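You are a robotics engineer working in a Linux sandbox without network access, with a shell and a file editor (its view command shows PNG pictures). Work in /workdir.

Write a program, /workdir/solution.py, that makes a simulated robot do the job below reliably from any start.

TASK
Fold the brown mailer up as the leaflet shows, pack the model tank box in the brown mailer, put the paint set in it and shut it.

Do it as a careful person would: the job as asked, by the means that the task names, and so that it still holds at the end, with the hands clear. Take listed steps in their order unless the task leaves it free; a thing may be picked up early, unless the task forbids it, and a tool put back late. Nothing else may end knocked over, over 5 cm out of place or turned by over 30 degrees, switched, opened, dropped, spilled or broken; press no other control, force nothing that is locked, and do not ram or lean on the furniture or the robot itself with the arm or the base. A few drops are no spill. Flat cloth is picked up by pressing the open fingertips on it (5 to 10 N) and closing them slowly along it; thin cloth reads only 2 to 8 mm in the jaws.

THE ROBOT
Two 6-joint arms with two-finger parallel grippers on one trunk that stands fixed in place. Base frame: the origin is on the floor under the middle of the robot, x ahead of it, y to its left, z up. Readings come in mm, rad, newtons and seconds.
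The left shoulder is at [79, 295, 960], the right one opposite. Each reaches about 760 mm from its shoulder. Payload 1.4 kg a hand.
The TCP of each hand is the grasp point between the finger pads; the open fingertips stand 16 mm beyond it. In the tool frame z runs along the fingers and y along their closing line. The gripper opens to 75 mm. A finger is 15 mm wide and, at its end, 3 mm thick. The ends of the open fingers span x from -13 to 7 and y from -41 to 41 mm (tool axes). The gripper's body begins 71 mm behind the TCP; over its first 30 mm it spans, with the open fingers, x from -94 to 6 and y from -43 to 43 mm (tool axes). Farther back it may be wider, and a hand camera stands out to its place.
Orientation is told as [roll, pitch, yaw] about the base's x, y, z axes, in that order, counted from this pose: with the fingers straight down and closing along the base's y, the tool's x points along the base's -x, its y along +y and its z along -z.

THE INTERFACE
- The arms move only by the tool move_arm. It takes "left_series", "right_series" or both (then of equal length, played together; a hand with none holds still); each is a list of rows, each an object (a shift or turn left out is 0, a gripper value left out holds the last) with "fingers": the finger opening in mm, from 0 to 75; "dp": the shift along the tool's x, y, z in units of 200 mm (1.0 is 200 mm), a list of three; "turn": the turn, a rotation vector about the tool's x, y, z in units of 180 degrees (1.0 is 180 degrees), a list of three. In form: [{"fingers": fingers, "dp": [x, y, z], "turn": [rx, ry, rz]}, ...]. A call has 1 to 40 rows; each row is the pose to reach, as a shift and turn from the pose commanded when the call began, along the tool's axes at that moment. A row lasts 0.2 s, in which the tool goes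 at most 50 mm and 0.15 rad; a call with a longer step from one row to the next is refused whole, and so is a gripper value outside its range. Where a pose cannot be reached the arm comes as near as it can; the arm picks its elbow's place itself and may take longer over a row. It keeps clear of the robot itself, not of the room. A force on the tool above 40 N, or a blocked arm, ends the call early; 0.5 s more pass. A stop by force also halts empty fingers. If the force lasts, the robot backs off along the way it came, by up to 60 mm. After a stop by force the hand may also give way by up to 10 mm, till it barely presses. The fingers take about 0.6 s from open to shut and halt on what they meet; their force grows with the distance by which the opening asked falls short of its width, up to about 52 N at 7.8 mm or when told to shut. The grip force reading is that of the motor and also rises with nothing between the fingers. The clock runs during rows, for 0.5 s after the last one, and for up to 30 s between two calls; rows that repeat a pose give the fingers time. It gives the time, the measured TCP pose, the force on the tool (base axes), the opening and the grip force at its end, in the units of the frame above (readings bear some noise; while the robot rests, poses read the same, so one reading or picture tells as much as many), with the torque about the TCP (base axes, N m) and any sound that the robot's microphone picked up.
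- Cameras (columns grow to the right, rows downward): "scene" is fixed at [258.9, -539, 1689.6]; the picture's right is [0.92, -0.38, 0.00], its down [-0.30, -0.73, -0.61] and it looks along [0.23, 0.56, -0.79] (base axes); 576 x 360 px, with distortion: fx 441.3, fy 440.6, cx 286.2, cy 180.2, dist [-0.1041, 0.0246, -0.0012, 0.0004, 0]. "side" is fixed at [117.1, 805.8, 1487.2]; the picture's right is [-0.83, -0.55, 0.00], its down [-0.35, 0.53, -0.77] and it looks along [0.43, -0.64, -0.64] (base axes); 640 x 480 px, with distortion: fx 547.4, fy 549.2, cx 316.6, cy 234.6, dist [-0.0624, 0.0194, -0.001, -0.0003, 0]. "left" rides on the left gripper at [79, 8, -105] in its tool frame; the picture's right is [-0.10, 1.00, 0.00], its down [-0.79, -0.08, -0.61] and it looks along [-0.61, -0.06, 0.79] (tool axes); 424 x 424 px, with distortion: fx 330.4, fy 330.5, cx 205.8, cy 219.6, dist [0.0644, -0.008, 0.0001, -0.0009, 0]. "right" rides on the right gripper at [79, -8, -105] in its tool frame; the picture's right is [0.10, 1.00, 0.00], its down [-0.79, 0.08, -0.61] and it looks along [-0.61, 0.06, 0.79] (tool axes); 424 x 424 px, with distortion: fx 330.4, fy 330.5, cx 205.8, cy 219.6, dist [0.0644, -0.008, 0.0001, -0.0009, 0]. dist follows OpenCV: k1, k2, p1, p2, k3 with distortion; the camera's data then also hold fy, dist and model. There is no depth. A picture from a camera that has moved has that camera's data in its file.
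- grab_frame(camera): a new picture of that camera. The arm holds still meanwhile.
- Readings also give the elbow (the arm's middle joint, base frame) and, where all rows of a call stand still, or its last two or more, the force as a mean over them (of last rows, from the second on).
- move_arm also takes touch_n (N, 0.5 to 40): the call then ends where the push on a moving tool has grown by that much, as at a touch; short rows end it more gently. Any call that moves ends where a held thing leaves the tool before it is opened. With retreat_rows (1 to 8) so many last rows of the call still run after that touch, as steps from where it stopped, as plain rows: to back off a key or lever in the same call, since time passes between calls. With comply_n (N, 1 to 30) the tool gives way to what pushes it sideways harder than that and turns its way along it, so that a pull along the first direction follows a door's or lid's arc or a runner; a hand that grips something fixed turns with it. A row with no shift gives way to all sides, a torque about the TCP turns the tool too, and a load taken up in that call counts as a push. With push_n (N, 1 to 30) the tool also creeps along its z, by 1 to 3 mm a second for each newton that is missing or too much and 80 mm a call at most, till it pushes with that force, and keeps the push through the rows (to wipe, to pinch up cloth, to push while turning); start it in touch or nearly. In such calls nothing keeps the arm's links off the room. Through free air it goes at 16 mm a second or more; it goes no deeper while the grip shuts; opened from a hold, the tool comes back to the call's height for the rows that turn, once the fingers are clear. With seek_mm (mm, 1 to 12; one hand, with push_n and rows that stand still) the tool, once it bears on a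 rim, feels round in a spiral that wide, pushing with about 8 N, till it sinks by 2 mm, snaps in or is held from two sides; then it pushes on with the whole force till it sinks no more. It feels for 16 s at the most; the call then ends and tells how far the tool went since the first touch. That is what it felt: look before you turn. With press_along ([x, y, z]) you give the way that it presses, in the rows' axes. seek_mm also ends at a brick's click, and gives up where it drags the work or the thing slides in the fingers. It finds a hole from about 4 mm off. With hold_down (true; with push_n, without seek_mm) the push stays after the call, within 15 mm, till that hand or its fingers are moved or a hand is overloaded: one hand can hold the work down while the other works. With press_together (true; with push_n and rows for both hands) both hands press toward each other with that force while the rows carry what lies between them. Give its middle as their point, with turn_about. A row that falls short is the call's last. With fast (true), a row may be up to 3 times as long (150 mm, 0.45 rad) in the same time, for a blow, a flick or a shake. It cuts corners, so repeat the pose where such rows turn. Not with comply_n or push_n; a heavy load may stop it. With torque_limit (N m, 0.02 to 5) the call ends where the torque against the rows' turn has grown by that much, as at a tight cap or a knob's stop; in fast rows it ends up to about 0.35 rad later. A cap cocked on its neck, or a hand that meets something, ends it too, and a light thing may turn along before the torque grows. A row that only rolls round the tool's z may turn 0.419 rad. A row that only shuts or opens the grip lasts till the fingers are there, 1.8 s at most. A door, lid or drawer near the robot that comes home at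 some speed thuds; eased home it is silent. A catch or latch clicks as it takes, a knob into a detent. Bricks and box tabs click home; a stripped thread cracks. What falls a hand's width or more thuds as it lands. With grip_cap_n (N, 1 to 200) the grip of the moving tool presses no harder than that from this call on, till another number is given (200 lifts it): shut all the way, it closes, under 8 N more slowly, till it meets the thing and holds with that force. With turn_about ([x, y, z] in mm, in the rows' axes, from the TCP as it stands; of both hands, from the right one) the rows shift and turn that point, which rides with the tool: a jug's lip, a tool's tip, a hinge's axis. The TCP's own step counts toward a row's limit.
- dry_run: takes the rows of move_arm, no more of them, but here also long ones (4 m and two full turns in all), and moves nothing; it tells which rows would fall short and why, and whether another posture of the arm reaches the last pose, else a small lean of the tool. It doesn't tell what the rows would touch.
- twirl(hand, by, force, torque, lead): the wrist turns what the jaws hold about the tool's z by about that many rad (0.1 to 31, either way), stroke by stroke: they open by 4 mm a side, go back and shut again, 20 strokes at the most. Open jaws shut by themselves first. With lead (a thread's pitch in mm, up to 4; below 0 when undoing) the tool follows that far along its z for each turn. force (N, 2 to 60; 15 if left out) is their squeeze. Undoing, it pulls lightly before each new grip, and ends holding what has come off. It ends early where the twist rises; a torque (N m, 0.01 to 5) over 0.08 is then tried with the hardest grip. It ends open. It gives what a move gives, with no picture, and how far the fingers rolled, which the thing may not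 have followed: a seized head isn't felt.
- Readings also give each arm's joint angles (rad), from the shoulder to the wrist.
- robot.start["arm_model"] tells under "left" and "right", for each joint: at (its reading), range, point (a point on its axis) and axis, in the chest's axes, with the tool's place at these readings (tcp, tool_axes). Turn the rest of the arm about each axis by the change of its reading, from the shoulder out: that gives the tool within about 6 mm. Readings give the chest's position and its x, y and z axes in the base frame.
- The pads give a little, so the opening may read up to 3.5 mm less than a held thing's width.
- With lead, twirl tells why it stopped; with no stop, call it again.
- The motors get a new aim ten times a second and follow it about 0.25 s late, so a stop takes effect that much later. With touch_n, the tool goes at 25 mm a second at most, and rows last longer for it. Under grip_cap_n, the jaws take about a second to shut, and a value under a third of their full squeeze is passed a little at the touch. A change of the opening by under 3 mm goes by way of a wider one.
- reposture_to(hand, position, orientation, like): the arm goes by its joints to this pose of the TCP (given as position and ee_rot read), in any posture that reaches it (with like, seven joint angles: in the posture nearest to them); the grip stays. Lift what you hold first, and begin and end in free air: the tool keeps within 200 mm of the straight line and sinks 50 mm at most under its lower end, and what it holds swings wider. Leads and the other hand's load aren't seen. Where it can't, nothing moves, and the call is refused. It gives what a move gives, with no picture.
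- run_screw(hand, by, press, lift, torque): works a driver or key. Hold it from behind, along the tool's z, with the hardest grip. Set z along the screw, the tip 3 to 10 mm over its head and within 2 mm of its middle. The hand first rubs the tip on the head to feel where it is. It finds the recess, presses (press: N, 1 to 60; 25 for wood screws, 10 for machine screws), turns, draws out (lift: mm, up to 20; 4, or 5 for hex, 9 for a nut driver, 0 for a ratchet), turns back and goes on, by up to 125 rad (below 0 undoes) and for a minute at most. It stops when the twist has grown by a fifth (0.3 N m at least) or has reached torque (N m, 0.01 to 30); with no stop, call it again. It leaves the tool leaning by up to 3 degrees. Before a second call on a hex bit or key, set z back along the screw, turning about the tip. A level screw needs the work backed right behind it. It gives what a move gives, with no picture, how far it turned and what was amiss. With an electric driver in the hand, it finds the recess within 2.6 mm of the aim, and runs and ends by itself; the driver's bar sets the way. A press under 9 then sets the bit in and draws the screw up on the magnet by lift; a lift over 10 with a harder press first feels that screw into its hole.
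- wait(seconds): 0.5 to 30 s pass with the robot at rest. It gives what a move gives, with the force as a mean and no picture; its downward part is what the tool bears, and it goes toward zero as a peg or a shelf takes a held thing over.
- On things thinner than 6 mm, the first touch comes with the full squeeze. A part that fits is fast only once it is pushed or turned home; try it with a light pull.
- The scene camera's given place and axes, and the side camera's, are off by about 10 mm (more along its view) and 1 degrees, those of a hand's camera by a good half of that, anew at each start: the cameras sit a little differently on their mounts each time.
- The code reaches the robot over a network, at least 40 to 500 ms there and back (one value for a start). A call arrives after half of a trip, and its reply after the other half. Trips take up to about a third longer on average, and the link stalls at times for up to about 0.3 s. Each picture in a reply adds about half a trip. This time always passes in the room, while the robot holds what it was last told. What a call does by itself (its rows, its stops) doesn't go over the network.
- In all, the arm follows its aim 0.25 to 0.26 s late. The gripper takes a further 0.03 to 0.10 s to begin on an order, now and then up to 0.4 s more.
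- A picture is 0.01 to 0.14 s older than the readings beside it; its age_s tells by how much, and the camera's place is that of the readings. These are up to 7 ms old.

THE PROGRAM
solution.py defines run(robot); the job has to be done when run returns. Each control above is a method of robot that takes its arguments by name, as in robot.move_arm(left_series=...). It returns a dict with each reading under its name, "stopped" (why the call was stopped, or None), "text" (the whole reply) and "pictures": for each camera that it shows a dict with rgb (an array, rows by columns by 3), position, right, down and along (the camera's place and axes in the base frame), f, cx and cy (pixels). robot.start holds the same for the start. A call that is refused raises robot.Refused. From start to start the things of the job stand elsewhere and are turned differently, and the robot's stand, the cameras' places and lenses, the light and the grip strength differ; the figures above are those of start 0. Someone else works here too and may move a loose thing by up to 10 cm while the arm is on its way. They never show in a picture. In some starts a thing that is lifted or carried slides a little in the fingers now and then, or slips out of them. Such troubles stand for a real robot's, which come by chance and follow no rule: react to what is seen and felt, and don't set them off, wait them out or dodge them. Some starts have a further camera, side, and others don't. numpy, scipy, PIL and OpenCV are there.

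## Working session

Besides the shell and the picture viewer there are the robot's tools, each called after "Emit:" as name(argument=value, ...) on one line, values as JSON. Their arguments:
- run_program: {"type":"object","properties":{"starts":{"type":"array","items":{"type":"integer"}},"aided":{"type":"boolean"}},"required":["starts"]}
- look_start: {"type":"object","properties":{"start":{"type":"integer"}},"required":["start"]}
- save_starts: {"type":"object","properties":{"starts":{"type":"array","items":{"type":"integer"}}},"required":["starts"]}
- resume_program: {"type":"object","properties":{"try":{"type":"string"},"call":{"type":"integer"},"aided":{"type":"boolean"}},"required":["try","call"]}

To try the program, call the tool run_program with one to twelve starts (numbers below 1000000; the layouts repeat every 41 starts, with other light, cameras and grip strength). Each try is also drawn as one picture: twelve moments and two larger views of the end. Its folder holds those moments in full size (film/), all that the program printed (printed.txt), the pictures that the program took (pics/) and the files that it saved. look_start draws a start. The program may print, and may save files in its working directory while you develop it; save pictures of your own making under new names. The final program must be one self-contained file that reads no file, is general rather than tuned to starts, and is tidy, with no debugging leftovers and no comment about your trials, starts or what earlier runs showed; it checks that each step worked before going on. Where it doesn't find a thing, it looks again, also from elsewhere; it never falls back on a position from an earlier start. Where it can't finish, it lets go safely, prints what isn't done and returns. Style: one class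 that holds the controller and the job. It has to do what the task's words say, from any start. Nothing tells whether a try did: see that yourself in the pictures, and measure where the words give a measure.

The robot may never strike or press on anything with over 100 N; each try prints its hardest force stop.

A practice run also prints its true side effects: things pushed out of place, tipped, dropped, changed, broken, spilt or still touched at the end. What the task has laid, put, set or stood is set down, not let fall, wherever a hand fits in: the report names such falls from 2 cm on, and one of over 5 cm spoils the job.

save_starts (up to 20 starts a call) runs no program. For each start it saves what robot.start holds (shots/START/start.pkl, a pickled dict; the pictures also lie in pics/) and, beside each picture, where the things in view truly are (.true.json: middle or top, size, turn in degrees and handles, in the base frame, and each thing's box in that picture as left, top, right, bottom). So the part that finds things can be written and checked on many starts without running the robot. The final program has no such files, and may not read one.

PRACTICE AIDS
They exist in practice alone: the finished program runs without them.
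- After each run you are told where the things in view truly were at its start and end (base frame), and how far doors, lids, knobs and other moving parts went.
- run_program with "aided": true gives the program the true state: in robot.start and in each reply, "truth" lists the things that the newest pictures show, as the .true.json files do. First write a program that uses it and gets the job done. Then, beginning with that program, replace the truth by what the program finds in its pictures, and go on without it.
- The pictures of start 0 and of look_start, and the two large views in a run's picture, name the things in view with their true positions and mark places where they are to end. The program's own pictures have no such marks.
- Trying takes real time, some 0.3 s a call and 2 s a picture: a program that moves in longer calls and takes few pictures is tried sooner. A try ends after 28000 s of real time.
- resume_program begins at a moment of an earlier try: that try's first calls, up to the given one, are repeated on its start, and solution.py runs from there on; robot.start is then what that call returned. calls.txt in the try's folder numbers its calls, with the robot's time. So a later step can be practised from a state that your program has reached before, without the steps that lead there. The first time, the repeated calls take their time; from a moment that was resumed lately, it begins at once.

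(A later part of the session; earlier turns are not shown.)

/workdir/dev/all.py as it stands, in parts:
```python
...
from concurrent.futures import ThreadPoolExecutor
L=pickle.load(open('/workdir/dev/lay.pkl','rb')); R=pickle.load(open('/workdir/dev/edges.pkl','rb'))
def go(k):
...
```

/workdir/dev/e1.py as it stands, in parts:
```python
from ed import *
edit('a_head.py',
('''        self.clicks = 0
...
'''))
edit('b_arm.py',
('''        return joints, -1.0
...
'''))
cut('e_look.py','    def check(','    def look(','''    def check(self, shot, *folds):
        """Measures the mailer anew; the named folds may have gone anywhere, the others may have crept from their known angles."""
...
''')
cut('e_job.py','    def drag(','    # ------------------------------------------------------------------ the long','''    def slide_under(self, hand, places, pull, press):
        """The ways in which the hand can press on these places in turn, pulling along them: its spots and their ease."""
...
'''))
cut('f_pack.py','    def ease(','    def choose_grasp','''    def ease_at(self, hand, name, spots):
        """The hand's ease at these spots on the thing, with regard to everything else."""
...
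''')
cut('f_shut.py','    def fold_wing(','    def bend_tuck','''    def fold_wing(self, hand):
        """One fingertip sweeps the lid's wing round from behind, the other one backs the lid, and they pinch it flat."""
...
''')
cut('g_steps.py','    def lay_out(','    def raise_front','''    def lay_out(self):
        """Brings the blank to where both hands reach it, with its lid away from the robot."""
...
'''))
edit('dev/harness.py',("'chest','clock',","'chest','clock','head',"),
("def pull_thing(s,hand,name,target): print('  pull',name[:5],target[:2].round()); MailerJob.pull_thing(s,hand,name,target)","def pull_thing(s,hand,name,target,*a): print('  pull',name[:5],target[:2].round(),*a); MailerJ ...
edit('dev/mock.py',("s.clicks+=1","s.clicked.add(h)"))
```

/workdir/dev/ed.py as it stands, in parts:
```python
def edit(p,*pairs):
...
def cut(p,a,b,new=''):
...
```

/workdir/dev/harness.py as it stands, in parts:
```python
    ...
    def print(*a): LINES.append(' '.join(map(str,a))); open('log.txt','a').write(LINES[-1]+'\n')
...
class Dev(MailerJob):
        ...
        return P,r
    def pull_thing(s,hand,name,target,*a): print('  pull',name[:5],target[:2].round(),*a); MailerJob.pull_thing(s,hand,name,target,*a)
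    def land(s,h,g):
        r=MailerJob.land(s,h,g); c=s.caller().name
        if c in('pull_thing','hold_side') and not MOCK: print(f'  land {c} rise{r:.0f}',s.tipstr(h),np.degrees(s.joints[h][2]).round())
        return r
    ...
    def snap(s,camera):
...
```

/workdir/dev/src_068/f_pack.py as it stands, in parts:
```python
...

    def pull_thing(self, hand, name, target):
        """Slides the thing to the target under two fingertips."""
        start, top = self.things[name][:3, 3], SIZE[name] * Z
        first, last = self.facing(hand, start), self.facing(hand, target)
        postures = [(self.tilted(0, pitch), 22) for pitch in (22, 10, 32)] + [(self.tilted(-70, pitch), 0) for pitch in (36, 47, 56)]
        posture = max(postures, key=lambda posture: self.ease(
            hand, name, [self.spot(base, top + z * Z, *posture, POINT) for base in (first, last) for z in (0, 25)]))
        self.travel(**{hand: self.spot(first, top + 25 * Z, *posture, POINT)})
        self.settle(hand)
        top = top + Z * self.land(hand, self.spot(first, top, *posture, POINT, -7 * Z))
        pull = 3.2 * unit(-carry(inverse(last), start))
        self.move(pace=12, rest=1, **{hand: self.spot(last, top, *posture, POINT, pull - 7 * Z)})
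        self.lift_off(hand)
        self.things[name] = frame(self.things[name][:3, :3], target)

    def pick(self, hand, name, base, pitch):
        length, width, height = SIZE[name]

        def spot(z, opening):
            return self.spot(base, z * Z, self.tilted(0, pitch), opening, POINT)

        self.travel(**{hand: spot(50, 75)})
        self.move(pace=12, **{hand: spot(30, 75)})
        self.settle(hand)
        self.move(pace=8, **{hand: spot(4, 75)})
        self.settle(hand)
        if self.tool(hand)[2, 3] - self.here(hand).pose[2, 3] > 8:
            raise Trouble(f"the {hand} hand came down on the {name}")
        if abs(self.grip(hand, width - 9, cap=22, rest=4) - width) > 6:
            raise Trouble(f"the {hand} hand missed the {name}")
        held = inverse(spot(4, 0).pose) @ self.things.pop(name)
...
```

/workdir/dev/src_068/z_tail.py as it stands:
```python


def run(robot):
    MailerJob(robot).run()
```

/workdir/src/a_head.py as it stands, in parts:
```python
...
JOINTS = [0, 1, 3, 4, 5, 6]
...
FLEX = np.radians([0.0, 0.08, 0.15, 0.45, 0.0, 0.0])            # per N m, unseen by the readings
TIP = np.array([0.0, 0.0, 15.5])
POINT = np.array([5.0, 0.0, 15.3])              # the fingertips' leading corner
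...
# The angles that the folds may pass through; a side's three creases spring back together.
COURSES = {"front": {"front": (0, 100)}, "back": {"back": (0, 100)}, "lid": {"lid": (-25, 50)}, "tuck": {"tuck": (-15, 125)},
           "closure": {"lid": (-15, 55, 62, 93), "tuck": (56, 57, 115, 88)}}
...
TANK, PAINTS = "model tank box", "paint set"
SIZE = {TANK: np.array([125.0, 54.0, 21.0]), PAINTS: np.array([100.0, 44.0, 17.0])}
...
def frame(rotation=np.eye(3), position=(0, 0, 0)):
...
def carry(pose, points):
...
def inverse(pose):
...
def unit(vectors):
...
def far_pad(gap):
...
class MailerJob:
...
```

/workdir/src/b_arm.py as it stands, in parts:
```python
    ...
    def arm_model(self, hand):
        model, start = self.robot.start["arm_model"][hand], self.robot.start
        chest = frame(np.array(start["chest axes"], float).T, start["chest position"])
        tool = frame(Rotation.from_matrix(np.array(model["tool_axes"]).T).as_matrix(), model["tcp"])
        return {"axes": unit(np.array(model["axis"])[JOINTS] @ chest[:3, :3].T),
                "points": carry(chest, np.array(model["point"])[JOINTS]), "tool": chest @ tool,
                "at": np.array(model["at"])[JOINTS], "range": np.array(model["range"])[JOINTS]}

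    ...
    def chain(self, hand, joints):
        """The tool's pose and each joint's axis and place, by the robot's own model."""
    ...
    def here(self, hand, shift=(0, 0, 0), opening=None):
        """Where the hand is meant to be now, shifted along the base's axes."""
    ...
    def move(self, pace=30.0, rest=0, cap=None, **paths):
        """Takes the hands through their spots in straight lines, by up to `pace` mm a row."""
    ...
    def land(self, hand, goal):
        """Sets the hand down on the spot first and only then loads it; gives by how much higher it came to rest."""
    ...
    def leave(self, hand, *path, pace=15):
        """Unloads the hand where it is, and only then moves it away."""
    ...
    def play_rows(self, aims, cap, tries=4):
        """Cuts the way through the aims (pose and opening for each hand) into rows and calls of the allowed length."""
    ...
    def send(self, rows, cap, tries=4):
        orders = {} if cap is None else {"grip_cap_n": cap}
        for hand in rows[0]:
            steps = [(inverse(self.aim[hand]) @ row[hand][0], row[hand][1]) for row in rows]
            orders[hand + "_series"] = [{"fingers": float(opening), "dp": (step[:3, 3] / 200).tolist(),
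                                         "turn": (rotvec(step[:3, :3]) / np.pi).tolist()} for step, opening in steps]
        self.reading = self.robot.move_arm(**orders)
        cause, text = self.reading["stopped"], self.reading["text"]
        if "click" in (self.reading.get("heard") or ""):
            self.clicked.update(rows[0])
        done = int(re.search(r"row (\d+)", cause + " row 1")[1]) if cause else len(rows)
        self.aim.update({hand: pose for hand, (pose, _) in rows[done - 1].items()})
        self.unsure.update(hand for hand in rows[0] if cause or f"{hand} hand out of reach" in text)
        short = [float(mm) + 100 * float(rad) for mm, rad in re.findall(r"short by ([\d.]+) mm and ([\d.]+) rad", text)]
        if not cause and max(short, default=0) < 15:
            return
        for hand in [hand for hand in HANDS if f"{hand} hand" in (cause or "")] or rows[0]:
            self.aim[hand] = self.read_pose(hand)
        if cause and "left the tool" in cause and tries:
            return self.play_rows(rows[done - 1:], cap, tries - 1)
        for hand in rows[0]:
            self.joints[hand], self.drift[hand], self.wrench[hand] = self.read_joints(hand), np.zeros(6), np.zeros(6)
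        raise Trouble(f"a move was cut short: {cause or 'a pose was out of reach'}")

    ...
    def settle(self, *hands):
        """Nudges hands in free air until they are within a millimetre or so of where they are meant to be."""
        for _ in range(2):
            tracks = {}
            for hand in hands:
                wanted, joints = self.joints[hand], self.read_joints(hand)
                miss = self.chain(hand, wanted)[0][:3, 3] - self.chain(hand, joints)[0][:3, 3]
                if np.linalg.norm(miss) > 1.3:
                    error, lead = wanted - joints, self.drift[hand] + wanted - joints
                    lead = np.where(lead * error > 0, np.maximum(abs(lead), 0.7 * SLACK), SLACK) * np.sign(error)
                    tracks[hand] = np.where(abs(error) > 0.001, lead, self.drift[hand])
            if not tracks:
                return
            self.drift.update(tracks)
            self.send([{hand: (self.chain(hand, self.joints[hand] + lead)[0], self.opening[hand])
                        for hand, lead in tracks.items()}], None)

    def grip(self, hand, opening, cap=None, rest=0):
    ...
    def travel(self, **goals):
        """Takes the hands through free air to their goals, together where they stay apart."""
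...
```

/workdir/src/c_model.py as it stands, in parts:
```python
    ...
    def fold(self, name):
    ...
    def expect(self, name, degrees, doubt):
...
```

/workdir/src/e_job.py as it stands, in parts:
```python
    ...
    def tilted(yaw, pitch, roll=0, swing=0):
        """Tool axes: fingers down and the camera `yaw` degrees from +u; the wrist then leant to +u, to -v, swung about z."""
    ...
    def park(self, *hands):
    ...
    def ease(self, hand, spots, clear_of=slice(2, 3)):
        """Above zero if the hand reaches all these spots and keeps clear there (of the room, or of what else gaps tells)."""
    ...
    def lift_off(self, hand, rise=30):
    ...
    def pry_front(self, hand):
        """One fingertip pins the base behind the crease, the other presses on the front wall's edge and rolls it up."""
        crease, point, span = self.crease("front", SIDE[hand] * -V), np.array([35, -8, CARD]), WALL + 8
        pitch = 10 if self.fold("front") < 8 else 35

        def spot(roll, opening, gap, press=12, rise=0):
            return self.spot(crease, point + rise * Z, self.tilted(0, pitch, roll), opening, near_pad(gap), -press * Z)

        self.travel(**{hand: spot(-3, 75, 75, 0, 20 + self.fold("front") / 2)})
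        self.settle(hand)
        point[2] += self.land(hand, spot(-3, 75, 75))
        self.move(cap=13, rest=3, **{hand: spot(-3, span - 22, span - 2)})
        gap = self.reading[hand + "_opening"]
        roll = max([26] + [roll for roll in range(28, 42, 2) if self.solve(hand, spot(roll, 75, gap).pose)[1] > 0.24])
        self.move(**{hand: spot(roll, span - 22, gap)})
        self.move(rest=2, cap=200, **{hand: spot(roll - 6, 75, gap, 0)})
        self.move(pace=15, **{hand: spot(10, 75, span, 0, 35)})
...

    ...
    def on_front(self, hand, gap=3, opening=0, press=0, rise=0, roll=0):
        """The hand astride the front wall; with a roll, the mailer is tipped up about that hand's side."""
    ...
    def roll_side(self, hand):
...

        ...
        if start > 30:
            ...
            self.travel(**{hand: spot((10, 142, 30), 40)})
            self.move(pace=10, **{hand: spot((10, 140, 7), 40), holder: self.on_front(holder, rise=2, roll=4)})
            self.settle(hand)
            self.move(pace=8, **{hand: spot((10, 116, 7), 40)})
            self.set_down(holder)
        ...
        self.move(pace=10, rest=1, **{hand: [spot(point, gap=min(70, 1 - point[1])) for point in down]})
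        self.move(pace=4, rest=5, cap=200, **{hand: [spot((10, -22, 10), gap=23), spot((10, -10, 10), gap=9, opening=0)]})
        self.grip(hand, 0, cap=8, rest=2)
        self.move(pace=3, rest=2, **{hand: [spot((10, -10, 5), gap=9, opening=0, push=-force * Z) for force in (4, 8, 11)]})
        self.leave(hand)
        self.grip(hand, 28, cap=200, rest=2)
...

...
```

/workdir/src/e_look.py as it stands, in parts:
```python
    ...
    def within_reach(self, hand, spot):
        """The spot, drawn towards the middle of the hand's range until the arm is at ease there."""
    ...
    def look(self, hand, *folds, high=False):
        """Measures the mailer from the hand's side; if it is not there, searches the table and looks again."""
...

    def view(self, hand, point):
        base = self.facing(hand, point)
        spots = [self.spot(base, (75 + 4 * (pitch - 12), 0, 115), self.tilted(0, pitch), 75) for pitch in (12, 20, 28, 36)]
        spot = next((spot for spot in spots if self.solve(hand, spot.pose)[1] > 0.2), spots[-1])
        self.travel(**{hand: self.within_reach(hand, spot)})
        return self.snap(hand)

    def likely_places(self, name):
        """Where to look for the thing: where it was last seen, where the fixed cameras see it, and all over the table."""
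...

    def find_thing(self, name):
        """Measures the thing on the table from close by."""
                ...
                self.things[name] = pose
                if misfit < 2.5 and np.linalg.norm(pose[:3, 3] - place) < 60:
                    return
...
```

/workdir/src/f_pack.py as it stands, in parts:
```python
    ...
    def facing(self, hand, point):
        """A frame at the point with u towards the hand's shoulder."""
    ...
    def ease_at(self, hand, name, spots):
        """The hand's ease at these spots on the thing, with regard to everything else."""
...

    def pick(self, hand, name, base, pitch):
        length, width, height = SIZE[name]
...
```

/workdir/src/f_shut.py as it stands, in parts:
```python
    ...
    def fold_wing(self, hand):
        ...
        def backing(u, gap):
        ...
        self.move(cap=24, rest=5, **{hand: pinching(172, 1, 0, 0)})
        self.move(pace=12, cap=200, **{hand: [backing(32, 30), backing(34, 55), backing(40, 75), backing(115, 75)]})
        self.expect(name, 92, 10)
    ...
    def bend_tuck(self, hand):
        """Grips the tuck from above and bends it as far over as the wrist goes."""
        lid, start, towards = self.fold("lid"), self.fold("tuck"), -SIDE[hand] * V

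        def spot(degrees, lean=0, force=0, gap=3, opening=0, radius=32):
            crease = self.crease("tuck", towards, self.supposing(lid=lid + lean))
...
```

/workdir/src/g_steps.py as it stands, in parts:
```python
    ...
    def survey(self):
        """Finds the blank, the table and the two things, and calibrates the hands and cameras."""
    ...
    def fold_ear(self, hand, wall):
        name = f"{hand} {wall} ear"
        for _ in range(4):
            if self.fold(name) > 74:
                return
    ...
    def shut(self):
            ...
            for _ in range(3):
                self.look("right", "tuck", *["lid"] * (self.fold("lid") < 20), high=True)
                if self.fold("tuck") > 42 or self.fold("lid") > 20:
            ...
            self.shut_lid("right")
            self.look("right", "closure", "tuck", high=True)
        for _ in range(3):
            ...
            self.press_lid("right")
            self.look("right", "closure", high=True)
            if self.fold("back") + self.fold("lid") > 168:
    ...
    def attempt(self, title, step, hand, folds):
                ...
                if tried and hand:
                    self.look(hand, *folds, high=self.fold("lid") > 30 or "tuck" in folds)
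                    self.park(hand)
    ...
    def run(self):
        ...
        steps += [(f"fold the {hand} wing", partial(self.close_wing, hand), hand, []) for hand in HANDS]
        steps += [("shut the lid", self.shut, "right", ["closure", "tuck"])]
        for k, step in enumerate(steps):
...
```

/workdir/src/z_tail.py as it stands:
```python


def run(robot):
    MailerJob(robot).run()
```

```bash
cd /workdir/dev; cat > /tmp/e.py <<'E'
import sys; sys.path.insert(0,'/workdir/dev')
from ed import *
edit('a_head.py',('"tuck": {"tuck": (-15, 125)}','"tuck": {"tuck": (-15, 75)}'),
 ('TIP = np.array([0.0, 0.0, 15.5])','BENT = np.radians(27)                           # a straighter elbow gives false force stops\nTIP = np.array([0.0, 0.0, 15.5])'))
edit('b_arm.py',('''        return {"axes": unit(''','''        ends = np.array(model["range"])[JOINTS]
        ends[2, 0] = BENT
        return {"axes": unit('''),('"range": np.array(model["range"])[JOINTS]}','"range": ends}'),
('''        if cause and "left the tool" in cause and tries:
            return self.play_rows(rows[done - 1:], cap, tries - 1)
''','''        if cause and tries >= (1 if "left the tool" in cause else 4):
            return self.play_rows(rows[done - 1:], cap, tries - 1)
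'''),
('''                    tracks[hand] = np.where(abs(error) > 0.001, lead, self.drift[hand])''','''                    tracks[hand] = np.where(abs(error) > 0.001, np.clip(lead, -0.03, 0.03), self.drift[hand])'''),
('''            self.send([{hand: (self.chain(hand, self.joints[hand] + lead)[0], self.opening[hand])
                        for hand, lead in tracks.items()}], None)''','''            self.play_rows([{hand: (self.chain(hand, self.joints[hand] + lead)[0], self.opening[hand])
                             for hand, lead in tracks.items()}], None)'''))
cut('e_look.py','    def view(self','    def likely_places','''    def view(self, hand, point):
        base = self.facing(hand, point)
        spots = [self.spot(base, (75 + 4 * (pitch - 12), 0, 115), self.tilted(0, pitch), 75) for pitch in (12, 20, 4, 28, -4, 36, -12)]
        self.travel(**{hand: self.within_reach(hand, max(spots, key=lambda spot: min(0.05, self.ease(hand, [spot]))))})
        return self.snap(hand)

''')
edit('e_look.py',('misfit < 2.5 and','misfit < 1.6 and'))
cut('f_pack.py','    def pull_thing','    def pick','''    def pull_thing(self, hand, name, target):
        """Slides the thing to the target under two fingertips, set as near to its middle as the arm reaches.

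        If it lies too far off for that, the hand lies sideways and draws it a good way nearer: the lower finger
        slides off the near edge, and the upper one's pad takes the thing along.
        """
        pose, size = self.things[name], SIZE[name]
        toward = np.sign(carry(inverse(pose), self.arms[hand]["points"][0]))
        shifts = {False: target - pose[:3, 3], True: 100 * self.facing(hand, pose[:3, 3])[:3, 0]}

        def spot(way, moved=0, rise=0, pull=0, press=0):
            inset, yaw, pitch = way
            shift = shifts[yaw != 0]
            base = self.facing(hand, carry(pose, toward * np.maximum(size / 2 - inset, 0) * (1, 1, 0)) + moved * shift)
            return self.spot(base, (size[2] + rise) * Z, self.tilted(yaw, pitch), 17, far_pad(17 * np.sign(yaw)),
                             base[:3, :3].T @ (pull * unit(shift) - press * Z))

        ways = [(inset, 0, pitch) for inset in (62, 35, 22, 16) for pitch in (22, 10, 28)]
        ways += [(inset, yaw, pitch) for inset, pitch in ((21, 36), (21, 42), (20, 48), (15, 48)) for yaw in (108, -108)]
        way = max(ways, key=lambda way: min(0.02, self.ease_at(hand, name, [spot(way, *at) for at in ((0, 0), (0, 28), (1, 0))])))
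        self.travel(**{hand: spot(way, 0, 28)})
        self.settle(hand)
        rise = self.land(hand, spot(way, press=6)) * (way[1] == 0)
        if way[1]:
            self.move(pace=3, rest=1, **{hand: [spot(way, 0.1, 0, 2, 6), spot(way, 0.3, 0, 2.8, 6)]})
        self.move(pace=12, rest=1, **{hand: spot(way, 1, rise, 2.8, 6)})
        self.lift_off(hand, 40)
        self.things[name] = frame(position=shifts[way[1] != 0]) @ pose

''')
edit('g_steps.py',('''        for _ in range(4):
            self.find_thing(name)''','''        for _ in range(6):
            self.find_thing(name)'''),
('''self.look("right", "tuck", *["lid"] * (self.fold("lid") < 20), high=True)''','''self.look("right", *["lid"] * (self.fold("lid") < 20), "tuck", high=True)'''),
('''self.look("right", "closure", "tuck", high=True)''','''self.look("right", "closure", high=True)'''),
('''["closure", "tuck"])]''','''["closure"])]'''),('''high=self.fold("lid") > 30 or "tuck" in folds''','''high="closure" in folds'''))
edit('e_job.py',('''spot((10, 140, 7), 40), holder: self.on_front(holder, rise=2, roll=4)''','''spot((10, 140, 10.5), 40), holder: self.on_front(holder, rise=2, roll=6.5)'''),
('spot((10, 116, 7), 40)','spot((10, 116, 10.5), 40)'),
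('''        self.grip(hand, 0, cap=8, rest=2)
        self.move(pace=3, rest=2, **{hand: [spot((10, -10, 5), gap=9, opening=0, push=-force * Z) for force in (4, 8, 11)]})
''','''        for squeeze, height, forces in ((8, 6, (4, 8, 11)), (12, 4, (15, 19))):
            if hand not in self.clicked:
                self.grip(hand, 0, cap=squeeze, rest=2)
                self.move(pace=3, rest=2, **{hand: [spot((10, -10, height), gap=9, opening=0, push=-force * Z) for force in forces]})
'''),('[spot((10, -22, 10), gap=23), spot((10, -10, 10), gap=9, opening=0)]','[spot((10, -22, 10), gap=23), spot((10, -10, 12), gap=9, opening=0)]'))
edit('f_shut.py',('''        self.settle(hand)
        sweep = [(10''','''        self.settle(hand)
        self.expect("back", 90, 3)
        sweep = [(10'''),
('''        self.move(pace=12, cap=200, **{hand: [backing(32, 30)''','''        if self.reading[hand + "_opening"] < 1.5:
            return self.leave(hand, self.here(hand, base[:3, :3] @ (100, 15, 0)))
        self.move(pace=12, cap=200, **{hand: [backing(32, 30)'''),
('''self.fold("lid"), self.fold("tuck")

        def on_tuck''','''self.fold("lid"), min(self.fold("tuck"), 75)

        def on_tuck'''))
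edit('dev/harness.py',("def pull_thing(s,hand,name,target,*a): print('  pull',name[:5],target[:2].round(),*a); MailerJob.pull_thing(s,hand,name,target,*a)","def pull_thing(s,hand,name,target): print('  pull',name[:5],target[:2].round()); MailerJob.pull_thing(s,hand,name,target)"),
("np.degrees(s.joints[h][2]).round())","np.degrees(s.joints[h][[2,3,5]]).round())"))
E
python /tmp/e.py; cat common.py t1.py t2.py; cd ..; sh dev/go.sh t1; python dev/all.py 0 9 14 29 39 16 26
```

```text
import os
CFG=eval(os.environ.get('CFG','(359,-21,-83,180,(369,354,121),(631,-86,11))'))
def script(d): d.run()
WATCH.update(fold_wing=(2,None),bend_tuck=(3,None),shut_lid=(1,None))
def script(d):
    for h in ('left','right'):
        d.hold_front(OTHER[h]); d.carry_to(OTHER[h],d.site(-90-8*SIDE[h],378,65)); d.look(h)
        d.fold_wing(h); d.look(h); d.drop_front(OTHER[h]); d.park(OTHER[h]); d.save('wing'+h[0])
    d.look('right'); d.hold_side('left'); d.bend_tuck('right'); d.look('right'); d.save('tuck')
    d.shut_lid('right'); d.st('shut','right',True); d.lift_off('left'); d.park('left'); d.look('right'); MOCK or d.robot.wait(seconds=5); d.st('end',('right','scene'),True)
  pull model [320. 364.]
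pull_thing:1351 l n5 J4:54 room-2   fing  
pull_thing:1351 l n4 J4:54 room-2   fing  
pull_thing:1354 l n6 J4:42 room-2   fing  
pull_thing:1355 l n5 J4:42 room-2   fing  
look:1249 r n28 J5:5    fing  
roll_side:1173 l n2 J4:33 room14   fing  
roll_side:1175 l n3 J4:31 room14   fing li:3 
pick:1365 l n2 J4:40 room14   fing  
pick:1367 l n4 J4:38 room10   fing  
pick:1371 l n5 J4:38 room-2   fing  
carry_to:1114 r n12 J7:21    fing tuck:-33,lid:-23,rw:-21,front:-2 | BODY tuck:-33,lid:-23,rw:-21
pick:1367 r n4 J4:37 room15  bodytable23 fing  
pick:1371 r n5 J4:37 room-2  bodytable23 fing  
shut_lid:1501 r n14 J5:46    fing tuck:-10 | BODY tuck:-2
The mailer is folded, packed and shut.
0 (451,-37,-124) e280 pulls1 
9 (456,76,-101) e330 pulls2 
14 (458,8,-67) e330 pulls3 
29 (502,38,67) e330 pulls2 
39 (486,66,-101) e280 pulls2 hold_down l room6; press_back l room6
16 (387,73,-100) e180 pulls2 
26 (336,17,-71) e180 pulls2 roll_side l room6
```

```bash
cd /workdir; cat > dev/t2.py <<'E'
WATCH.update(pull_thing=(1,None))
def script(d):
    d.survey()
    try:
        d.find_thing(TANK); d.park('left')
        d.find_thing(PAINTS); p=d.things[PAINTS][:3,3]
        if p[0]>700:
            d.pull_thing('right',PAINTS,p-(100,20,0)); d.find_thing(PAINTS)
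    except Trouble as e: print('T',e)
E
python dev/mk.py t2; python dev/mock.py | tail -5; (python dev/all.py > /tmp/all.txt 2>&1 &)
```

```text
survey:1549 l n11 J5:22    fing  
survey:1549 r n11 J5:22    fing  
view:1277 l n9 J5:25    fing  
script:1936 l n9 J5:22    fing  
view:1277 r n9 J5:24    fing  
```

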